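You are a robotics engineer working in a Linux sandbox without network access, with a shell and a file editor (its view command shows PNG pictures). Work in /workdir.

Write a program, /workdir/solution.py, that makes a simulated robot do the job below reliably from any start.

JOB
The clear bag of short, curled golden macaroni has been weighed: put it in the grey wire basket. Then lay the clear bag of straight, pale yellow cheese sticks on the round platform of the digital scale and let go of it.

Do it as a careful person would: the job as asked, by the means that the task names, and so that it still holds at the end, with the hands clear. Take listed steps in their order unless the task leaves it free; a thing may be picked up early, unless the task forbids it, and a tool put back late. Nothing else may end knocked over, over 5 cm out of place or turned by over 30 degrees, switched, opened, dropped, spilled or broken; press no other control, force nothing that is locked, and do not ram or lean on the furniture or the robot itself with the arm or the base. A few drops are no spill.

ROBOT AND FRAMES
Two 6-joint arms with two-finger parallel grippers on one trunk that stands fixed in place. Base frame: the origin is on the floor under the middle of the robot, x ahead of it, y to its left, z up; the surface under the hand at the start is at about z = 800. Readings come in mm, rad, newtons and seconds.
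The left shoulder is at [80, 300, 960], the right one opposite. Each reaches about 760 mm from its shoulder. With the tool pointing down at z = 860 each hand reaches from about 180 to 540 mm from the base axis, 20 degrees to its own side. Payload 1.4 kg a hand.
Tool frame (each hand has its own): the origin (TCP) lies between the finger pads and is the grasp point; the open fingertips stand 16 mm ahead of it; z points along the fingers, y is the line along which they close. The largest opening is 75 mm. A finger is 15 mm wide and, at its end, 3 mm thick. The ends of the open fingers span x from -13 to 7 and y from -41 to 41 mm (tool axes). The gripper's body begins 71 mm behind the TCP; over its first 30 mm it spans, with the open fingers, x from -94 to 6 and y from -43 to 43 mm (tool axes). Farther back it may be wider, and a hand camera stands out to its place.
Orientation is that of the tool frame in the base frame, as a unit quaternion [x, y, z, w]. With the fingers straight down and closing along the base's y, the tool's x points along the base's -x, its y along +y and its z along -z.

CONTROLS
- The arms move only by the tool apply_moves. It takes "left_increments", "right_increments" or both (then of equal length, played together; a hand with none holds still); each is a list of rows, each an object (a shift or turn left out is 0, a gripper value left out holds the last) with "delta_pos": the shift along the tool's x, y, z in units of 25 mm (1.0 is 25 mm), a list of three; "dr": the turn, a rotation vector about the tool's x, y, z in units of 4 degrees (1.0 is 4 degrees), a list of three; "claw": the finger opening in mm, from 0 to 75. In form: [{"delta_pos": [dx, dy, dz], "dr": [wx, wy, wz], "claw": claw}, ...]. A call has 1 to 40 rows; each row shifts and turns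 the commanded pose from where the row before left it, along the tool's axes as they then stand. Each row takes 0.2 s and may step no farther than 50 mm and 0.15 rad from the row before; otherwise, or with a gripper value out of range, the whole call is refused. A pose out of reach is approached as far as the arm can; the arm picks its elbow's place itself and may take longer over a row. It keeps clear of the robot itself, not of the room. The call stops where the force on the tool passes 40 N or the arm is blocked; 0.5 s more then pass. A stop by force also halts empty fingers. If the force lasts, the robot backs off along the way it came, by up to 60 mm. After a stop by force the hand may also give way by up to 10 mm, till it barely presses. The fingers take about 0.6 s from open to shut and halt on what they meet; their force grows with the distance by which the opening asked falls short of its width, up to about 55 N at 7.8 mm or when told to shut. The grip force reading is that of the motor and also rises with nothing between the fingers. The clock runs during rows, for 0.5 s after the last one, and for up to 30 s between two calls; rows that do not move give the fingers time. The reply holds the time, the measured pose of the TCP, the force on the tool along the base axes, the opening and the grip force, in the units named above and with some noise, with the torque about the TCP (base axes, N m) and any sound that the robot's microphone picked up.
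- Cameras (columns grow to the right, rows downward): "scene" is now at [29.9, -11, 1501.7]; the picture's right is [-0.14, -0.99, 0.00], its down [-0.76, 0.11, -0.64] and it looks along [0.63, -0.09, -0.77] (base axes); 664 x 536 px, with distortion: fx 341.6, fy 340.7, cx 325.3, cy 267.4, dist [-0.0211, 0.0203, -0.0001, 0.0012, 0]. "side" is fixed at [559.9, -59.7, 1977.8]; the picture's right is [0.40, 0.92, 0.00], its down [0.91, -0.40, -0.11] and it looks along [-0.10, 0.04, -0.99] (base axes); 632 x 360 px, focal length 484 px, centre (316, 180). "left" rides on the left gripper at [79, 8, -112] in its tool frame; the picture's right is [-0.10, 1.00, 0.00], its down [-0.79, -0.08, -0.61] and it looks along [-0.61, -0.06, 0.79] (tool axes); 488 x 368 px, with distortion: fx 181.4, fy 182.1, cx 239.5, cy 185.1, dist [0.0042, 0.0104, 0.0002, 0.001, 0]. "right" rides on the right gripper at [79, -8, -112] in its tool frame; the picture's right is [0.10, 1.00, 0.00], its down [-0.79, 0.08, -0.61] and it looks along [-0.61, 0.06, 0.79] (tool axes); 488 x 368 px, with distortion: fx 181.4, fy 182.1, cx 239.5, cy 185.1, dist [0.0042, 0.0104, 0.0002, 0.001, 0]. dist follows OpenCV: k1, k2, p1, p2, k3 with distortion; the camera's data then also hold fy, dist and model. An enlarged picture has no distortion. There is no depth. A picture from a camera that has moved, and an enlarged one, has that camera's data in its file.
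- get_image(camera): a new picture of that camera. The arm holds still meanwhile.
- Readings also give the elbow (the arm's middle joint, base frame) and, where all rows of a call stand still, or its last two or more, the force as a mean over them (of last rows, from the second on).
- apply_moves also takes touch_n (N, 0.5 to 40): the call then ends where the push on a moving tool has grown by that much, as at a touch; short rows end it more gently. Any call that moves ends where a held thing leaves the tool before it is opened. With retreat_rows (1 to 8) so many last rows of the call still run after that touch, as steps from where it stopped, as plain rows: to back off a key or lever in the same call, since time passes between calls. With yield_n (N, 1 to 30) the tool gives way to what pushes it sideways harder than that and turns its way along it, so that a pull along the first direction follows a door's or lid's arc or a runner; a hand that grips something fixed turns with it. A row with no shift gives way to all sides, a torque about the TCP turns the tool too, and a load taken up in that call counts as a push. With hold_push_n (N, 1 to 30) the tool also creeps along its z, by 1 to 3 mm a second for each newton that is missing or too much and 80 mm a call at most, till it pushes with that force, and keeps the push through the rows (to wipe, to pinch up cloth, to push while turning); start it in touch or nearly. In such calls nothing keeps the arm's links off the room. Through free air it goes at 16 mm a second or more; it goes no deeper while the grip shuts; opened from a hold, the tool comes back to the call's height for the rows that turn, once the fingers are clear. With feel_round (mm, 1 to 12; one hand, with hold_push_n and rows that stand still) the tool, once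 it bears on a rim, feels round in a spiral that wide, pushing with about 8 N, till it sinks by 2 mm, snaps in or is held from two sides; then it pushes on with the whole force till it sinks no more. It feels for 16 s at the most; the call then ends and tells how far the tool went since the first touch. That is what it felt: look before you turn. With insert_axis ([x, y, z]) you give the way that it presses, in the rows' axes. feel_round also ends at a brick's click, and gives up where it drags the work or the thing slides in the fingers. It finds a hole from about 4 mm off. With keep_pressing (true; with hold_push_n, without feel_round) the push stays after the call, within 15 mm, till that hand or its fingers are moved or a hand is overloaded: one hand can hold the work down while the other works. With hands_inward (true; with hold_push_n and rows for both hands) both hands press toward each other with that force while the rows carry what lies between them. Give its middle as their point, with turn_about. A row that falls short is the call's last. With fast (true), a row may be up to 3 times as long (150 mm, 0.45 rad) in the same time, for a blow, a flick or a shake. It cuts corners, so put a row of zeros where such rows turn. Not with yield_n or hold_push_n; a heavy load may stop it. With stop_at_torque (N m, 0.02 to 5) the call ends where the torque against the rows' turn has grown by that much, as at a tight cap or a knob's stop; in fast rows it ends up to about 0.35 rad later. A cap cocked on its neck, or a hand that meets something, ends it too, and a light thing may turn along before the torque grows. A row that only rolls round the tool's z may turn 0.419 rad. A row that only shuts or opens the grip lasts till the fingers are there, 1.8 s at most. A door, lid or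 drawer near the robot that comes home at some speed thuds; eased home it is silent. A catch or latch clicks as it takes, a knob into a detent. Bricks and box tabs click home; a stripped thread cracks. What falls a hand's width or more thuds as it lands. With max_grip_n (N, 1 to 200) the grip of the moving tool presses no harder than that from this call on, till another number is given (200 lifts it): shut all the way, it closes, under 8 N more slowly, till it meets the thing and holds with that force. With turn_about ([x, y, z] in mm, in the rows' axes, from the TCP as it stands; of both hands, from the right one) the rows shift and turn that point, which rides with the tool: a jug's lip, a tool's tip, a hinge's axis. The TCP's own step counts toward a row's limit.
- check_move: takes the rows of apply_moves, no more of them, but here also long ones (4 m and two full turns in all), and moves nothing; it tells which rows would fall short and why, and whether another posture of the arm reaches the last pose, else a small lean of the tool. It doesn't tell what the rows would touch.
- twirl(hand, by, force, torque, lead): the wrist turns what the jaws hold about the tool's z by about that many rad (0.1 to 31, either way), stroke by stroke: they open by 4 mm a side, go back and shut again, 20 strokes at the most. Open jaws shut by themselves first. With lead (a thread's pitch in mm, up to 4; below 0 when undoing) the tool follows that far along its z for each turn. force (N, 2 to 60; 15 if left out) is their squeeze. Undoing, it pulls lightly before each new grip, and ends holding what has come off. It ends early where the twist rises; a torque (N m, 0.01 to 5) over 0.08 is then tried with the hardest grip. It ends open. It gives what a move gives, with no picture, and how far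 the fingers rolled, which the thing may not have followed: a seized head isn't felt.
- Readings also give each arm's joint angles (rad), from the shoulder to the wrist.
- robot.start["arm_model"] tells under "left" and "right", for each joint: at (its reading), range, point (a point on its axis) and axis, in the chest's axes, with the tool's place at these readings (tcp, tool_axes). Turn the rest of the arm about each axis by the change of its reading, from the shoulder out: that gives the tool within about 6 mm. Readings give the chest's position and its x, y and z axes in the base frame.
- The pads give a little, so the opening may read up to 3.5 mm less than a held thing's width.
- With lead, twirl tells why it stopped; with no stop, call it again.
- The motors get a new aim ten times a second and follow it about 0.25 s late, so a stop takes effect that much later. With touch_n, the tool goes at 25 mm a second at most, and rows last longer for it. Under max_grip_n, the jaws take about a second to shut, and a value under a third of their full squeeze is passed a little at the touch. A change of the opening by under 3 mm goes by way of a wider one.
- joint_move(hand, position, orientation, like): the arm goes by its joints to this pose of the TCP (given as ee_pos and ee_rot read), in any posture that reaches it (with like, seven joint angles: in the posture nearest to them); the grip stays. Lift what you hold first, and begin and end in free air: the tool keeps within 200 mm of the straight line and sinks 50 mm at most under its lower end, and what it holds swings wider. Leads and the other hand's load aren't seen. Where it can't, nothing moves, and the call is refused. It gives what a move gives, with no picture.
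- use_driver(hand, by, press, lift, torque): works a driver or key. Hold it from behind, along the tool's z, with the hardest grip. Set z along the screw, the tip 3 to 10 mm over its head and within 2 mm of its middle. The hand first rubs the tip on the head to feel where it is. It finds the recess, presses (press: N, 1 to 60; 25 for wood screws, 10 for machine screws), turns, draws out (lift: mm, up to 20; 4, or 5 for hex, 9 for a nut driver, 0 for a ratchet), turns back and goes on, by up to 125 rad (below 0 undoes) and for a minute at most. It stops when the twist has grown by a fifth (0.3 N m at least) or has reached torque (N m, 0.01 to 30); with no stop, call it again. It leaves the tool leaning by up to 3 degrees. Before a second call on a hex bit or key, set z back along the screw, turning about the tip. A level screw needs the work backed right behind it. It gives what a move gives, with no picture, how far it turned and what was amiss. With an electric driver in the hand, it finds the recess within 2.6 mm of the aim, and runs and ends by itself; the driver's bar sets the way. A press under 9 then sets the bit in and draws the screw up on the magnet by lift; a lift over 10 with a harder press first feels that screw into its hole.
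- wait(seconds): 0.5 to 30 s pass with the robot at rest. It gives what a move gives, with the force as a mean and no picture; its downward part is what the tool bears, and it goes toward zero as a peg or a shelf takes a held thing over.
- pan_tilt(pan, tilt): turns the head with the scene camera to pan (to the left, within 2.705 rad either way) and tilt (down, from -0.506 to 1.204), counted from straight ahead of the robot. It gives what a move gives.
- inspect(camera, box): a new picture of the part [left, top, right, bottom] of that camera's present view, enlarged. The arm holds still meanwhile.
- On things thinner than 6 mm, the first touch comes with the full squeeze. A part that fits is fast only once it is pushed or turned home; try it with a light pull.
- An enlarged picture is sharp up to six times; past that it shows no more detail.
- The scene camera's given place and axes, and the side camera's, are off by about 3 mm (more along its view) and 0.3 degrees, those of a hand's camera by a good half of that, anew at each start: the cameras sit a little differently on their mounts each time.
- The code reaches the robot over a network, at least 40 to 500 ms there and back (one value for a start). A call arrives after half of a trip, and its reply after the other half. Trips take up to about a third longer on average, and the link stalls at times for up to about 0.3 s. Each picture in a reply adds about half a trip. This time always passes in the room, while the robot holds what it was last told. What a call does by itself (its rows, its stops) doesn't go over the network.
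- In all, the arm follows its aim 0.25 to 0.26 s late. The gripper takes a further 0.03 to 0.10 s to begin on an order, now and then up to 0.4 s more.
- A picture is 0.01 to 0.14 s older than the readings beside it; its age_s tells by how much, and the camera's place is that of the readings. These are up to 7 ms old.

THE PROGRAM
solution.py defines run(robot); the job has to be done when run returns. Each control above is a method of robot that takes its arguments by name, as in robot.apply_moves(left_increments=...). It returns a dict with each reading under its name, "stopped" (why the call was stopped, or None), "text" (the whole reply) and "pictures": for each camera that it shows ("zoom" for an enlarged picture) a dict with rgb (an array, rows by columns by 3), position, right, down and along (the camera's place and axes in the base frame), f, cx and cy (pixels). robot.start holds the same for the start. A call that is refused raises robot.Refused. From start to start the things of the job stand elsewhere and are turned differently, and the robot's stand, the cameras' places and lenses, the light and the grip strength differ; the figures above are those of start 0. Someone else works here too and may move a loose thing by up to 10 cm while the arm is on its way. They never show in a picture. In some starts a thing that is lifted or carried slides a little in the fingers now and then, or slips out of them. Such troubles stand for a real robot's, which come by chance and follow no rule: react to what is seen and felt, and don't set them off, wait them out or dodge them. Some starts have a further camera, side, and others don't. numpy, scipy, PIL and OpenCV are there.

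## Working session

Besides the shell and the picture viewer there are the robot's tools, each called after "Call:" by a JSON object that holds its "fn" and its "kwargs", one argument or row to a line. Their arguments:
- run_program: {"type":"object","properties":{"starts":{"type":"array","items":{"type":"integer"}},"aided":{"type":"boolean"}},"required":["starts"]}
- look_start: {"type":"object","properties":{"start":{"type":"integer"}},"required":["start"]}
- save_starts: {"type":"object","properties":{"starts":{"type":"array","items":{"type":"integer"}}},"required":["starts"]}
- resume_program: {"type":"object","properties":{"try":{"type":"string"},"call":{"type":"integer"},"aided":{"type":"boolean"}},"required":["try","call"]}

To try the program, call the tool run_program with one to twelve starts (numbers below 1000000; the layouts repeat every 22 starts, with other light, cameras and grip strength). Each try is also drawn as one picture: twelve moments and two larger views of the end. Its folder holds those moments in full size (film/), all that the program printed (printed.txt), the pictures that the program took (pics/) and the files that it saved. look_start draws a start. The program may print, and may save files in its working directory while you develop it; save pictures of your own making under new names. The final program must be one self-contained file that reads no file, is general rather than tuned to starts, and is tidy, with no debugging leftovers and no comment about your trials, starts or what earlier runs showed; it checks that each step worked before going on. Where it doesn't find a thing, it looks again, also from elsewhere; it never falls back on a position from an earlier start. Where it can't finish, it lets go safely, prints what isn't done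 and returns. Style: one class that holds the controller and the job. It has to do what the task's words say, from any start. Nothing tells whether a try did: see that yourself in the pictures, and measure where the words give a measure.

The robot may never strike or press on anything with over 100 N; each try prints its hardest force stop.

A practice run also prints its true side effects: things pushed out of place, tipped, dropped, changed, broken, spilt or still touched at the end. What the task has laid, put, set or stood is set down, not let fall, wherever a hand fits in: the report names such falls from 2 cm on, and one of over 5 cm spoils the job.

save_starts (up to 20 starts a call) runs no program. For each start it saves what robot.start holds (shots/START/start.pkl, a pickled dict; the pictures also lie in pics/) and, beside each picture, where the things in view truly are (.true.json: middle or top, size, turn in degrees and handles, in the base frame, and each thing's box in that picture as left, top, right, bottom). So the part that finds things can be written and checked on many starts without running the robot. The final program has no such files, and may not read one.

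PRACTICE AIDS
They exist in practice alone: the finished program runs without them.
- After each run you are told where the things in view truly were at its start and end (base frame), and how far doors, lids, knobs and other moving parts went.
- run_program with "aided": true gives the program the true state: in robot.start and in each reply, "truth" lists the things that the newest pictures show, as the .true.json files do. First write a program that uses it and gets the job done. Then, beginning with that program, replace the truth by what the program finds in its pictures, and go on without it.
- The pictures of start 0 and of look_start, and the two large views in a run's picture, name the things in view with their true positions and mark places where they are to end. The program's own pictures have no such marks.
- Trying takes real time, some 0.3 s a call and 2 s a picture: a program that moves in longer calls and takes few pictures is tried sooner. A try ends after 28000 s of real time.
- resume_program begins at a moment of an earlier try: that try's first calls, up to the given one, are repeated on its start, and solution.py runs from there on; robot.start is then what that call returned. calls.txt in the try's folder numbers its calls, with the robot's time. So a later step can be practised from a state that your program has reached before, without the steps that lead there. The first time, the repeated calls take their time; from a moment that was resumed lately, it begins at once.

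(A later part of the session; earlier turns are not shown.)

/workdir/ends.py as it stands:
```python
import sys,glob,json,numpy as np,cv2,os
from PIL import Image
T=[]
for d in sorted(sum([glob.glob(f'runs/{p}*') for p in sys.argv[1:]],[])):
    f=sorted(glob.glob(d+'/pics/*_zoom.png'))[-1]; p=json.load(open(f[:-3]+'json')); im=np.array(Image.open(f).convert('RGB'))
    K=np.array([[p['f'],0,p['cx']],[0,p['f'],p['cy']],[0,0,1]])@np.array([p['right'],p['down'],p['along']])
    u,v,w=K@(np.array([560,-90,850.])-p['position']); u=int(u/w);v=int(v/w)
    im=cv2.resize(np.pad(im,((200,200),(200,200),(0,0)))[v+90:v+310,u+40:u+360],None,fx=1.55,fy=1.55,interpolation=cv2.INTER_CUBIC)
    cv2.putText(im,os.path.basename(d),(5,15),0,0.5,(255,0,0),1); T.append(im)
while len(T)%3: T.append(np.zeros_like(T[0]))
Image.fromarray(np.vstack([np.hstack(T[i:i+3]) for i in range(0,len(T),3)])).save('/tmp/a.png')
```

Call:
{"fn": "run_program", "kwargs": {
  "starts": [242,243,244,245,246,247,248,249,250,251,252],
  "aided": false
}}

```text
start 242: the program ran to its end; ended at 189 s after 122 calls; force stops 0; side effects: none; picture: runs/041_start242/film.png
truly, at the start (base frame, mm): macaroni snack bag middle [565.0, 59.0, 851.0], turned -90.0 degrees; delivery basket middle [510.0, -180.0, 875.0], turned 0.0 degrees; cheese stick bag middle [680.0, 353.0, 813.0], turned 51.0 degrees; round scale platform middle [550.0, 50.0, 831.0], turned -90.0 degrees; round flowered jar middle [569.0, -568.0, 886.0], turned 110.0 degrees; bucket lid middle [572.0, -572.0, 981.0], turned -90.0 degrees; power key middle [450.0, 31.0, 826.0], slid to -0.0 (shut 0.0, open 2.0); digital scale middle [520.0, 50.0, 814.0], turned -90.0 degrees; see-through lid middle [663.0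, -391.0, 806.0], turned -42.0 degrees; tare key middle [450.0, 8.0, 826.0], slid to -0.0 (shut 0.0, open 2.0); spiral cracker middle [771.0, -347.0, 878.0], turned -118.0 degrees; spiral cracker middle [778.0, -375.0, 870.0], turned -113.0 degrees; snack label middle [765.0, 147.0, 809.0], turned -80.0 degrees; spiral cracker middle [784.0, -362.0, 899.0], turned -104.0 degrees; spiral cracker middle [789.0, -399.0, 893.0], turned 24.0 degrees; label bowl middle [772.0, 143.0, 822.0], turned -90.0 degrees
truly, at the end (base frame, mm): macaroni snack bag middle [513.0, -186.0, 818.0]; delivery basket middle [510.0, -180.0, 875.0], turned 0.0 degrees; cheese stick bag middle [556.0, 57.0, 849.0]; round scale platform middle [551.0, 51.0, 831.0], turned -85.0 degrees; bucket lid middle [572.0, -572.0, 981.0], turned -90.0 degrees; round flowered jar middle [569.0, -568.0, 886.0], turned 110.0 degrees; see-through lid middle [663.0, -391.0, 806.0], turned -42.0 degrees
truly, parts that move: power key slides from 0 (shut) to 2 (open) mm: -0 at the start, -0 to -0 on the way, -0 at the end; tare key slides from 0 (shut) to 2 (open) mm: -0 at the start, -0 to -0 on the way, -0 at the end; tape roll turns from 0 (shut) to 360 (open) degrees: 0 at the start, 0 to 0 on the way, 0 at the end; second bag cabinet drawer slides from 0 (shut) to 455 (open) mm: 0 at the start, 0 to 0 on the way, 0 at the end
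Done: the macaroni bag is in the basket and the cheese stick bag lies on the scale.

start 243: the program ran to its end; ended at 138 s after 83 calls; force stops 0; side effects: none; picture: runs/041_start243/film.png
truly, at the start (base frame, mm): macaroni snack bag middle [565.0, -41.0, 851.0], turned -90.0 degrees; delivery basket middle [510.0, -280.0, 875.0], turned 0.0 degrees; cheese stick bag middle [504.0, 193.0, 813.0], turned 63.0 degrees; round scale platform middle [550.0, -50.0, 831.0], turned -90.0 degrees; tare key middle [450.0, -92.0, 826.0], slid to -0.0 (shut 0.0, open 2.0); power key middle [450.0, -69.0, 826.0], slid to -0.0 (shut 0.0, open 2.0); digital scale middle [520.0, -50.0, 814.0], turned -90.0 degrees; spiral cracker middle [711.0, -265.0, 816.0], turned -80.0 degrees; see-through lid middle [663.0, -491.0, 806.0], turned -42.0 degrees; spiral cracker middle [733.0, -262.0, 823.0], turned 29.0 degrees; spiral cracker middle [758.0, -311.0, 816.0], turned -5.0 degrees; spiral cracker middle [762.0, -285.0, 821.0], turned -20.0 degrees; spiral cracker middle [762.0, -261.0, 816.0], turned 10.0 degrees; cracker crumb middle [745.0, -426.0, 803.0], turned -90.0 degrees; spiral cracker middle [786.0, -279.0, 827.0], turned 5.0 degrees; spiral cracker middle [771.0, -447.0, 878.0], turned -118.0 degrees
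truly, at the end (base frame, mm): macaroni snack bag middle [522.0, -273.0, 819.0]; delivery basket middle [510.0, -280.0, 875.0], turned 0.0 degrees; cheese stick bag middle [537.0, -48.0, 849.0]; round scale platform middle [551.0, -51.0, 831.0], turned -89.0 degrees; bucket lid middle [572.0, -672.0, 981.0], turned -90.0 degrees; round flowered jar middle [569.0, -668.0, 886.0], turned 110.0 degrees; tare key middle [450.0, -92.0, 826.0], slid to -0.0 (shut 0.0, open 2.0); see-through lid middle [663.0, -491.0, 806.0], turned -42.0 degrees; power key middle [450.0, -69.0, 826.0], slid to -0.0 (shut 0.0, open 2.0)
truly, parts that move: tare key slides from 0 (shut) to 2 (open) mm: -0 at the start, -0 to -0 on the way, -0 at the end; power key slides from 0 (shut) to 2 (open) mm: -0 at the start, -0 to -0 on the way, -0 at the end; second bag cabinet drawer slides from 0 (shut) to 455 (open) mm: 0 at the start, 0 to 0 on the way, 0 at the end
Done: the macaroni bag is in the basket and the cheese stick bag lies on the scale.

start 244: the program ran to its end; ended at 164 s after 114 calls; force stops 0; side effects: none; picture: runs/041_start244/film.png
truly, at the start (base frame, mm): macaroni snack bag middle [565.0, 9.0, 851.0], turned -90.0 degrees; delivery basket middle [510.0, -230.0, 875.0], turned 0.0 degrees; cheese stick bag middle [518.0, 264.0, 813.0], turned -12.0 degrees; round scale platform middle [550.0, 0.0, 831.0], turned -90.0 degrees; tare key middle [450.0, -42.0, 826.0], slid to -0.0 (shut 0.0, open 2.0); power key middle [450.0, -19.0, 826.0], slid to -0.0 (shut 0.0, open 2.0); digital scale middle [520.0, 0.0, 814.0], turned -90.0 degrees; spiral cracker middle [711.0, -215.0, 816.0], turned -80.0 degrees; spiral cracker middle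 [733.0, -212.0, 823.0], turned 29.0 degrees; see-through lid middle [663.0, -441.0, 806.0], turned -42.0 degrees; spiral cracker middle [758.0, -261.0, 816.0], turned -5.0 degrees; spiral cracker middle [762.0, -235.0, 821.0], turned -20.0 degrees; spiral cracker middle [762.0, -211.0, 816.0], turned 10.0 degrees; spiral cracker middle [786.0, -229.0, 827.0], turned 5.0 degrees; zip bag bundle middle [797.0, -259.0, 806.0], turned -91.0 degrees; spiral cracker middle [771.0, -397.0, 878.0], turned -118.0 degrees
truly, at the end (base frame, mm): macaroni snack bag middle [511.0, -251.0, 819.0]; delivery basket middle [510.0, -230.0, 875.0], turned 0.0 degrees; cheese stick bag middle [554.0, 4.0, 849.0]; round scale platform middle [550.0, 0.0, 831.0], turned -92.0 degrees; bucket lid middle [572.0, -622.0, 981.0], turned -90.0 degrees; round flowered jar middle [569.0, -618.0, 886.0], turned 110.0 degrees; see-through lid middle [663.0, -441.0, 806.0], turned -42.0 degrees
truly, parts that move: tare key slides from 0 (shut) to 2 (open) mm: -0 at the start, -0 to -0 on the way, -0 at the end; power key slides from 0 (shut) to 2 (open) mm: -0 at the start, -0 to -0 on the way, -0 at the end; tape roll turns from 0 (shut) to 360 (open) degrees: 0 at the start, 0 to 0 on the way, 0 at the end; second bag cabinet drawer slides from 0 (shut) to 455 (open) mm: 0 at the start, 0 to 0 on the way, 0 at the end
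Done: the macaroni bag is in the basket and the cheese stick bag lies on the scale.

start 245: the program ran to its end; ended at 171 s after 112 calls; force stops 0; side effects: none; picture: runs/041_start245/film.png
truly, at the start (base frame, mm): macaroni snack bag middle [565.0, 59.0, 851.0], turned -90.0 degrees; delivery basket middle [510.0, -180.0, 875.0], turned 0.0 degrees; cheese stick bag middle [502.0, 362.0, 813.0], turned 42.0 degrees; round scale platform middle [550.0, 50.0, 831.0], turned -90.0 degrees; round flowered jar middle [569.0, -568.0, 886.0], turned 110.0 degrees; bucket lid middle [572.0, -572.0, 981.0], turned -90.0 degrees; power key middle [450.0, 31.0, 826.0], slid to -0.0 (shut 0.0, open 2.0); digital scale middle [520.0, 50.0, 814.0], turned -90.0 degrees; see-through lid middle [663.0, -391.0, 806.0], turned -42.0 degrees; tare key middle [450.0, 8.0, 826.0], slid to -0.0 (shut 0.0, open 2.0); spiral cracker middle [771.0, -347.0, 878.0], turned -118.0 degrees; spiral cracker middle [778.0, -375.0, 870.0], turned -113.0 degrees; snack label middle [765.0, 147.0, 809.0], turned -80.0 degrees; spiral cracker middle [784.0, -362.0, 899.0], turned -104.0 degrees; spiral cracker middle [789.0, -399.0, 893.0], turned 24.0 degrees; spiral cracker middle [787.0, -373.0, 844.0], turned 129.0 degrees
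truly, at the end (base frame, mm): macaroni snack bag middle [517.0, -170.0, 818.0]; delivery basket middle [510.0, -180.0, 875.0], turned 0.0 degrees; cheese stick bag middle [565.0, 63.0, 844.0]; round scale platform middle [551.0, 50.0, 831.0], turned -92.0 degrees; bucket lid middle [572.0, -572.0, 981.0], turned -90.0 degrees; round flowered jar middle [569.0, -568.0, 886.0], turned 110.0 degrees; see-through lid middle [663.0, -391.0, 806.0], turned -42.0 degrees
truly, parts that move: power key slides from 0 (shut) to 2 (open) mm: -0 at the start, -0 to -0 on the way, -0 at the end; tare key slides from 0 (shut) to 2 (open) mm: -0 at the start, -0 to -0 on the way, -0 at the end; tape roll turns from 0 (shut) to 360 (open) degrees: 0 at the start, 0 to 0 on the way, 0 at the end; second bag cabinet drawer slides from 0 (shut) to 455 (open) mm: 0 at the start, 0 to 0 on the way, 0 at the end
Done: the macaroni bag is in the basket and the cheese stick bag lies on the scale.

start 246: the program ran to its end; ended at 190 s after 117 calls; force stops 0; side effects: none; picture: runs/041_start246/film.png
truly, at the start (base frame, mm): macaroni snack bag middle [515.0, 9.0, 851.0], turned -90.0 degrees; delivery basket middle [460.0, -230.0, 875.0], turned 0.0 degrees; cheese stick bag middle [503.0, 233.0, 813.0], turned 52.0 degrees; round scale platform middle [500.0, 0.0, 831.0], turned -90.0 degrees; tare key middle [400.0, -42.0, 826.0], slid to -0.0 (shut 0.0, open 2.0); power key middle [400.0, -19.0, 826.0], slid to -0.0 (shut 0.0, open 2.0); digital scale middle [470.0, 0.0, 814.0], turned -90.0 degrees; spiral cracker middle [661.0, -215.0, 816.0], turned -80.0 degrees; spiral cracker middle [683.0, -212.0, 823.0], turned 29.0 degrees;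 see-through lid middle [613.0, -441.0, 806.0], turned -42.0 degrees; spiral cracker middle [708.0, -261.0, 816.0], turned -5.0 degrees; spiral cracker middle [712.0, -235.0, 821.0], turned -20.0 degrees; spiral cracker middle [712.0, -211.0, 816.0], turned 10.0 degrees; cracker crumb middle [695.0, -376.0, 803.0], turned -90.0 degrees; spiral cracker middle [736.0, -229.0, 827.0], turned 5.0 degrees; zip bag bundle middle [747.0, -259.0, 806.0], turned -91.0 degrees
truly, at the end (base frame, mm): macaroni snack bag middle [448.0, -224.0, 819.0]; delivery basket middle [460.0, -230.0, 875.0], turned 0.0 degrees; cheese stick bag middle [511.0, 3.0, 848.0]; round scale platform middle [500.0, 2.0, 831.0], turned -93.0 degrees; bucket lid middle [522.0, -622.0, 981.0], turned -90.0 degrees; round flowered jar middle [519.0, -618.0, 886.0], turned 110.0 degrees; see-through lid middle [613.0, -441.0, 806.0], turned -42.0 degrees
truly, parts that move: tare key slides from 0 (shut) to 2 (open) mm: -0 at the start, -0 to -0 on the way, -0 at the end; power key slides from 0 (shut) to 2 (open) mm: -0 at the start, -0 to -0 on the way, -0 at the end; tape roll turns from 0 (shut) to 360 (open) degrees: 0 at the start, 0 to 0 on the way, 0 at the end
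Done: the macaroni bag is in the basket and the cheese stick bag lies on the scale.

start 247: the program ran to its end; ended at 130 s after 83 calls; force stops 0; side effects: none; picture: runs/041_start247/film.png
truly, at the start (base frame, mm): macaroni snack bag middle [565.0, 9.0, 851.0], turned -90.0 degrees; delivery basket middle [510.0, -230.0, 875.0], turned 0.0 degrees; cheese stick bag middle [588.0, 212.0, 813.0], turned -130.0 degrees; round scale platform middle [550.0, 0.0, 831.0], turned -90.0 degrees; tare key middle [450.0, -42.0, 826.0], slid to -0.0 (shut 0.0, open 2.0); power key middle [450.0, -19.0, 826.0], slid to -0.0 (shut 0.0, open 2.0); digital scale middle [520.0, 0.0, 814.0], turned -90.0 degrees; spiral cracker middle [711.0, -215.0, 816.0], turned -80.0 degrees; spiral cracker middle [733.0, -212.0, 823.0], turned 29.0 degrees; see-through lid middle [663.0, -441.0, 806.0], turned -42.0 degrees; spiral cracker middle [758.0, -261.0, 816.0], turned -5.0 degrees; spiral cracker middle [762.0, -235.0, 821.0], turned -20.0 degrees; spiral cracker middle [762.0, -211.0, 816.0], turned 10.0 degrees; spiral cracker middle [786.0, -229.0, 827.0], turned 5.0 degrees; zip bag bundle middle [797.0, -259.0, 806.0], turned -91.0 degrees; spiral cracker middle [771.0, -397.0, 878.0], turned -118.0 degrees
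truly, at the end (base frame, mm): macaroni snack bag middle [506.0, -225.0, 818.0]; delivery basket middle [510.0, -230.0, 875.0], turned 0.0 degrees; cheese stick bag middle [552.0, -6.0, 845.0]; round scale platform middle [552.0, 0.0, 831.0], turned -91.0 degrees; bucket lid middle [572.0, -622.0, 981.0], turned -90.0 degrees; round flowered jar middle [569.0, -618.0, 886.0], turned 110.0 degrees; see-through lid middle [663.0, -441.0, 806.0], turned -42.0 degrees
truly, parts that move: tare key slides from 0 (shut) to 2 (open) mm: -0 at the start, -0 to -0 on the way, -0 at the end; power key slides from 0 (shut) to 2 (open) mm: -0 at the start, -0 to -0 on the way, -0 at the end; tape roll turns from 0 (shut) to 360 (open) degrees: 0 at the start, 0 to 0 on the way, 0 at the end; second bag cabinet drawer slides from 0 (shut) to 455 (open) mm: 0 at the start, 0 to 0 on the way, 0 at the end
Done: the macaroni bag is in the basket and the cheese stick bag lies on the scale.

start 248: the program ran to its end; ended at 130 s after 83 calls; force stops 0; side effects: none; picture: runs/041_start248/film.png
truly, at the start (base frame, mm): macaroni snack bag middle [615.0, 9.0, 851.0], turned -90.0 degrees; delivery basket middle [561.0, -230.0, 875.0], turned 0.0 degrees; cheese stick bag middle [596.0, 169.0, 813.0], turned 10.0 degrees; round scale platform middle [600.0, 0.0, 831.0], turned -90.0 degrees; tare key middle [500.0, -42.0, 826.0], slid to -0.0 (shut 0.0, open 2.0); power key middle [500.0, -19.0, 826.0], slid to -0.0 (shut 0.0, open 2.0); digital scale middle [570.0, 0.0, 814.0], turned -90.0 degrees; see-through lid middle [713.0, -441.0, 806.0], turned -42.0 degrees; round flowered jar middle [619.0, -618.0, 886.0], turned 110.0 degrees
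truly, at the end (base frame, mm): macaroni snack bag middle [592.0, -218.0, 817.0]; delivery basket middle [561.0, -230.0, 875.0], turned 0.0 degrees; cheese stick bag middle [599.0, -11.0, 847.0]; round scale platform middle [600.0, -1.0, 831.0], turned -89.0 degrees; bucket lid middle [622.0, -622.0, 981.0], turned -90.0 degrees; round flowered jar middle [619.0, -618.0, 886.0], turned 110.0 degrees
truly, parts that move: tare key slides from 0 (shut) to 2 (open) mm: -0 at the start, -0 to -0 on the way, -0 at the end; power key slides from 0 (shut) to 2 (open) mm: -0 at the start, -0 to -0 on the way, -0 at the end; tape roll turns from 0 (shut) to 360 (open) degrees: 0 at the start, 0 to 0 on the way, 0 at the end; second bag cabinet drawer slides from 0 (shut) to 455 (open) mm: 0 at the start, 0 to 0 on the way, 0 at the end
Done: the macaroni bag is in the basket and the cheese stick bag lies on the scale.

start 249: the program ran to its end; ended at 134 s after 90 calls; force stops 0; side effects: none; picture: runs/041_start249/film.png
truly, at the start (base frame, mm): macaroni snack bag middle [565.0, 9.0, 851.0], turned -90.0 degrees; delivery basket middle [510.0, -230.0, 875.0], turned 0.0 degrees; cheese stick bag middle [514.0, 293.0, 813.0], turned -24.0 degrees; round scale platform middle [550.0, 0.0, 831.0], turned -90.0 degrees; tare key middle [450.0, -42.0, 826.0], slid to -0.0 (shut 0.0, open 2.0); power key middle [450.0, -19.0, 826.0], slid to -0.0 (shut 0.0, open 2.0); digital scale middle [520.0, 0.0, 814.0], turned -90.0 degrees; spiral cracker middle [711.0, -215.0, 816.0], turned -80.0 degrees; spiral cracker middle [733.0, -212.0, 823.0], turned 29.0 degrees; see-through lid middle [663.0, -441.0, 806.0], turned -42.0 degrees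; spiral cracker middle [758.0, -261.0, 816.0], turned -5.0 degrees; spiral cracker middle [762.0, -235.0, 821.0], turned -20.0 degrees; spiral cracker middle [762.0, -211.0, 816.0], turned 10.0 degrees; cracker crumb middle [745.0, -376.0, 803.0], turned -90.0 degrees; spiral cracker middle [786.0, -229.0, 827.0], turned 5.0 degrees; zip bag bundle middle [797.0, -259.0, 806.0], turned -91.0 degrees
truly, at the end (base frame, mm): macaroni snack bag middle [507.0, -225.0, 819.0]; delivery basket middle [510.0, -230.0, 875.0], turned 0.0 degrees; cheese stick bag middle [546.0, 11.0, 847.0]; round scale platform middle [551.0, 0.0, 831.0], turned -89.0 degrees; bucket lid middle [572.0, -622.0, 981.0], turned -90.0 degrees; round flowered jar middle [569.0, -618.0, 886.0], turned 110.0 degrees; see-through lid middle [663.0, -441.0, 806.0], turned -42.0 degrees
truly, parts that move: tare key slides from 0 (shut) to 2 (open) mm: -0 at the start, -0 to -0 on the way, -0 at the end; power key slides from 0 (shut) to 2 (open) mm: -0 at the start, -0 to -0 on the way, -0 at the end; tape roll turns from 0 (shut) to 360 (open) degrees: 0 at the start, 0 to 0 on the way, 0 at the end; second bag cabinet drawer slides from 0 (shut) to 455 (open) mm: 0 at the start, 0 to 0 on the way, 0 at the end
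Done: the macaroni bag is in the basket and the cheese stick bag lies on the scale.

start 250: the program ran to its end; ended at 118 s after 80 calls; force stops 0; side effects: none; picture: runs/041_start250/film.png
truly, at the start (base frame, mm): macaroni snack bag middle [565.0, 9.0, 851.0], turned -90.0 degrees; delivery basket middle [510.0, -230.0, 875.0], turned 0.0 degrees; cheese stick bag middle [512.0, 246.0, 813.0], turned -55.0 degrees; round scale platform middle [550.0, 0.0, 831.0], turned -90.0 degrees; tare key middle [450.0, -42.0, 826.0], slid to -0.0 (shut 0.0, open 2.0); power key middle [450.0, -19.0, 826.0], slid to -0.0 (shut 0.0, open 2.0); digital scale middle [520.0, 0.0, 814.0], turned -90.0 degrees; spiral cracker middle [711.0, -215.0, 816.0], turned -80.0 degrees; spiral cracker middle [733.0, -212.0, 823.0], turned 29.0 degrees; see-through lid middle [663.0, -441.0, 806.0], turned -42.0 degrees; spiral cracker middle [758.0, -261.0, 816.0], turned -5.0 degrees; spiral cracker middle [762.0, -235.0, 821.0], turned -20.0 degrees; spiral cracker middle [762.0, -211.0, 816.0], turned 10.0 degrees; spiral cracker middle [786.0, -229.0, 827.0], turned 5.0 degrees; zip bag bundle middle [797.0, -259.0, 806.0], turned -91.0 degrees; spiral cracker middle [771.0, -397.0, 878.0], turned -118.0 degrees
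truly, at the end (base frame, mm): macaroni snack bag middle [506.0, -238.0, 817.0]; delivery basket middle [510.0, -230.0, 875.0], turned 0.0 degrees; cheese stick bag middle [532.0, 6.0, 846.0]; round scale platform middle [550.0, -1.0, 831.0], turned -88.0 degrees; bucket lid middle [572.0, -622.0, 981.0], turned -90.0 degrees; round flowered jar middle [569.0, -618.0, 886.0], turned 110.0 degrees; see-through lid middle [663.0, -441.0, 806.0], turned -42.0 degrees
truly, parts that move: tare key slides from 0 (shut) to 2 (open) mm: -0 at the start, -0 to -0 on the way, -0 at the end; power key slides from 0 (shut) to 2 (open) mm: -0 at the start, -0 to -0 on the way, -0 at the end; tape roll turns from 0 (shut) to 360 (open) degrees: 0 at the start, 0 to 0 on the way, 0 at the end; second bag cabinet drawer slides from 0 (shut) to 455 (open) mm: 0 at the start, 0 to 0 on the way, 0 at the end
Done: the macaroni bag is in the basket and the cheese stick bag lies on the scale.

start 251: the program ran to its end; ended at 170 s after 119 calls; force stops 0; side effects: none; picture: runs/041_start251/film.png
truly, at the start (base frame, mm): macaroni snack bag middle [615.0, 9.0, 851.0], turned -90.0 degrees; delivery basket middle [560.0, -230.0, 875.0], turned 0.0 degrees; cheese stick bag middle [660.0, 212.0, 813.0], turned -70.0 degrees; round scale platform middle [600.0, 0.0, 831.0], turned -90.0 degrees; tare key middle [500.0, -42.0, 826.0], slid to -0.0 (shut 0.0, open 2.0); power key middle [500.0, -19.0, 826.0], slid to -0.0 (shut 0.0, open 2.0); digital scale middle [570.0, 0.0, 814.0], turned -90.0 degrees; see-through lid middle [713.0, -441.0, 806.0], turned -42.0 degrees; round flowered jar middle [619.0, -618.0, 886.0], turned 110.0 degrees
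truly, at the end (base frame, mm): macaroni snack bag middle [581.0, -233.0, 817.0]; delivery basket middle [560.0, -230.0, 875.0], turned 0.0 degrees; cheese stick bag middle [603.0, 6.0, 846.0]; round scale platform middle [602.0, 1.0, 831.0], turned -92.0 degrees; bucket lid middle [622.0, -622.0, 981.0], turned -90.0 degrees; round flowered jar middle [619.0, -618.0, 886.0], turned 110.0 degrees
truly, parts that move: tare key slides from 0 (shut) to 2 (open) mm: -0 at the start, -0 to -0 on the way, -0 at the end; power key slides from 0 (shut) to 2 (open) mm: -0 at the start, -0 to -0 on the way, -0 at the end; tape roll turns from 0 (shut) to 360 (open) degrees: 0 at the start, 0 to 0 on the way, 0 at the end; second bag cabinet drawer slides from 0 (shut) to 455 (open) mm: 0 at the start, 0 to 0 on the way, 0 at the end
Done: the macaroni bag is in the basket and the cheese stick bag lies on the scale.

start 252: the program ran to its end; ended at 138 s after 82 calls; force stops 0; side effects: none; picture: runs/041_start252/film.png
truly, at the start (base frame, mm): macaroni snack bag middle [615.0, 59.0, 851.0], turned -90.0 degrees; delivery basket middle [560.0, -180.0, 875.0], turned 0.0 degrees; cheese stick bag middle [567.0, 238.0, 813.0], turned -92.0 degrees; round scale platform middle [600.0, 50.0, 831.0], turned -90.0 degrees; power key middle [500.0, 31.0, 826.0], slid to -0.0 (shut 0.0, open 2.0); digital scale middle [570.0, 50.0, 814.0], turned -90.0 degrees; tare key middle [500.0, 8.0, 826.0], slid to -0.0 (shut 0.0, open 2.0); round flowered jar middle [619.0, -568.0, 886.0], turned 110.0 degrees; see-through lid middle [713.0, -391.0, 806.0], turned -42.0 degrees; bucket lid middle [622.0, -572.0, 981.0], turned -90.0 degrees
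truly, at the end (base frame, mm): macaroni snack bag middle [603.0, -188.0, 818.0]; delivery basket middle [560.0, -180.0, 875.0], turned 0.0 degrees; cheese stick bag middle [607.0, 48.0, 847.0]; round scale platform middle [599.0, 50.0, 831.0], turned -90.0 degrees; bucket lid middle [622.0, -572.0, 981.0], turned -90.0 degrees; round flowered jar middle [619.0, -568.0, 886.0], turned 110.0 degrees
truly, parts that move: power key slides from 0 (shut) to 2 (open) mm: -0 at the start, -0 to -0 on the way, -0 at the end; tare key slides from 0 (shut) to 2 (open) mm: -0 at the start, -0 to -0 on the way, -0 at the end; second bag cabinet drawer slides from 0 (shut) to 455 (open) mm: 0 at the start, 0 to 0 on the way, 0 at the end
Done: the macaroni bag is in the basket and the cheese stick bag lies on the scale.
```

```bash
cd /workdir && cmp main.py solution.py && echo same && ls runs | tail -2 && python ends.py 041 && cp /tmp/a.png /tmp/ends041.png
```

```text
same
041_start251
041_start252
```

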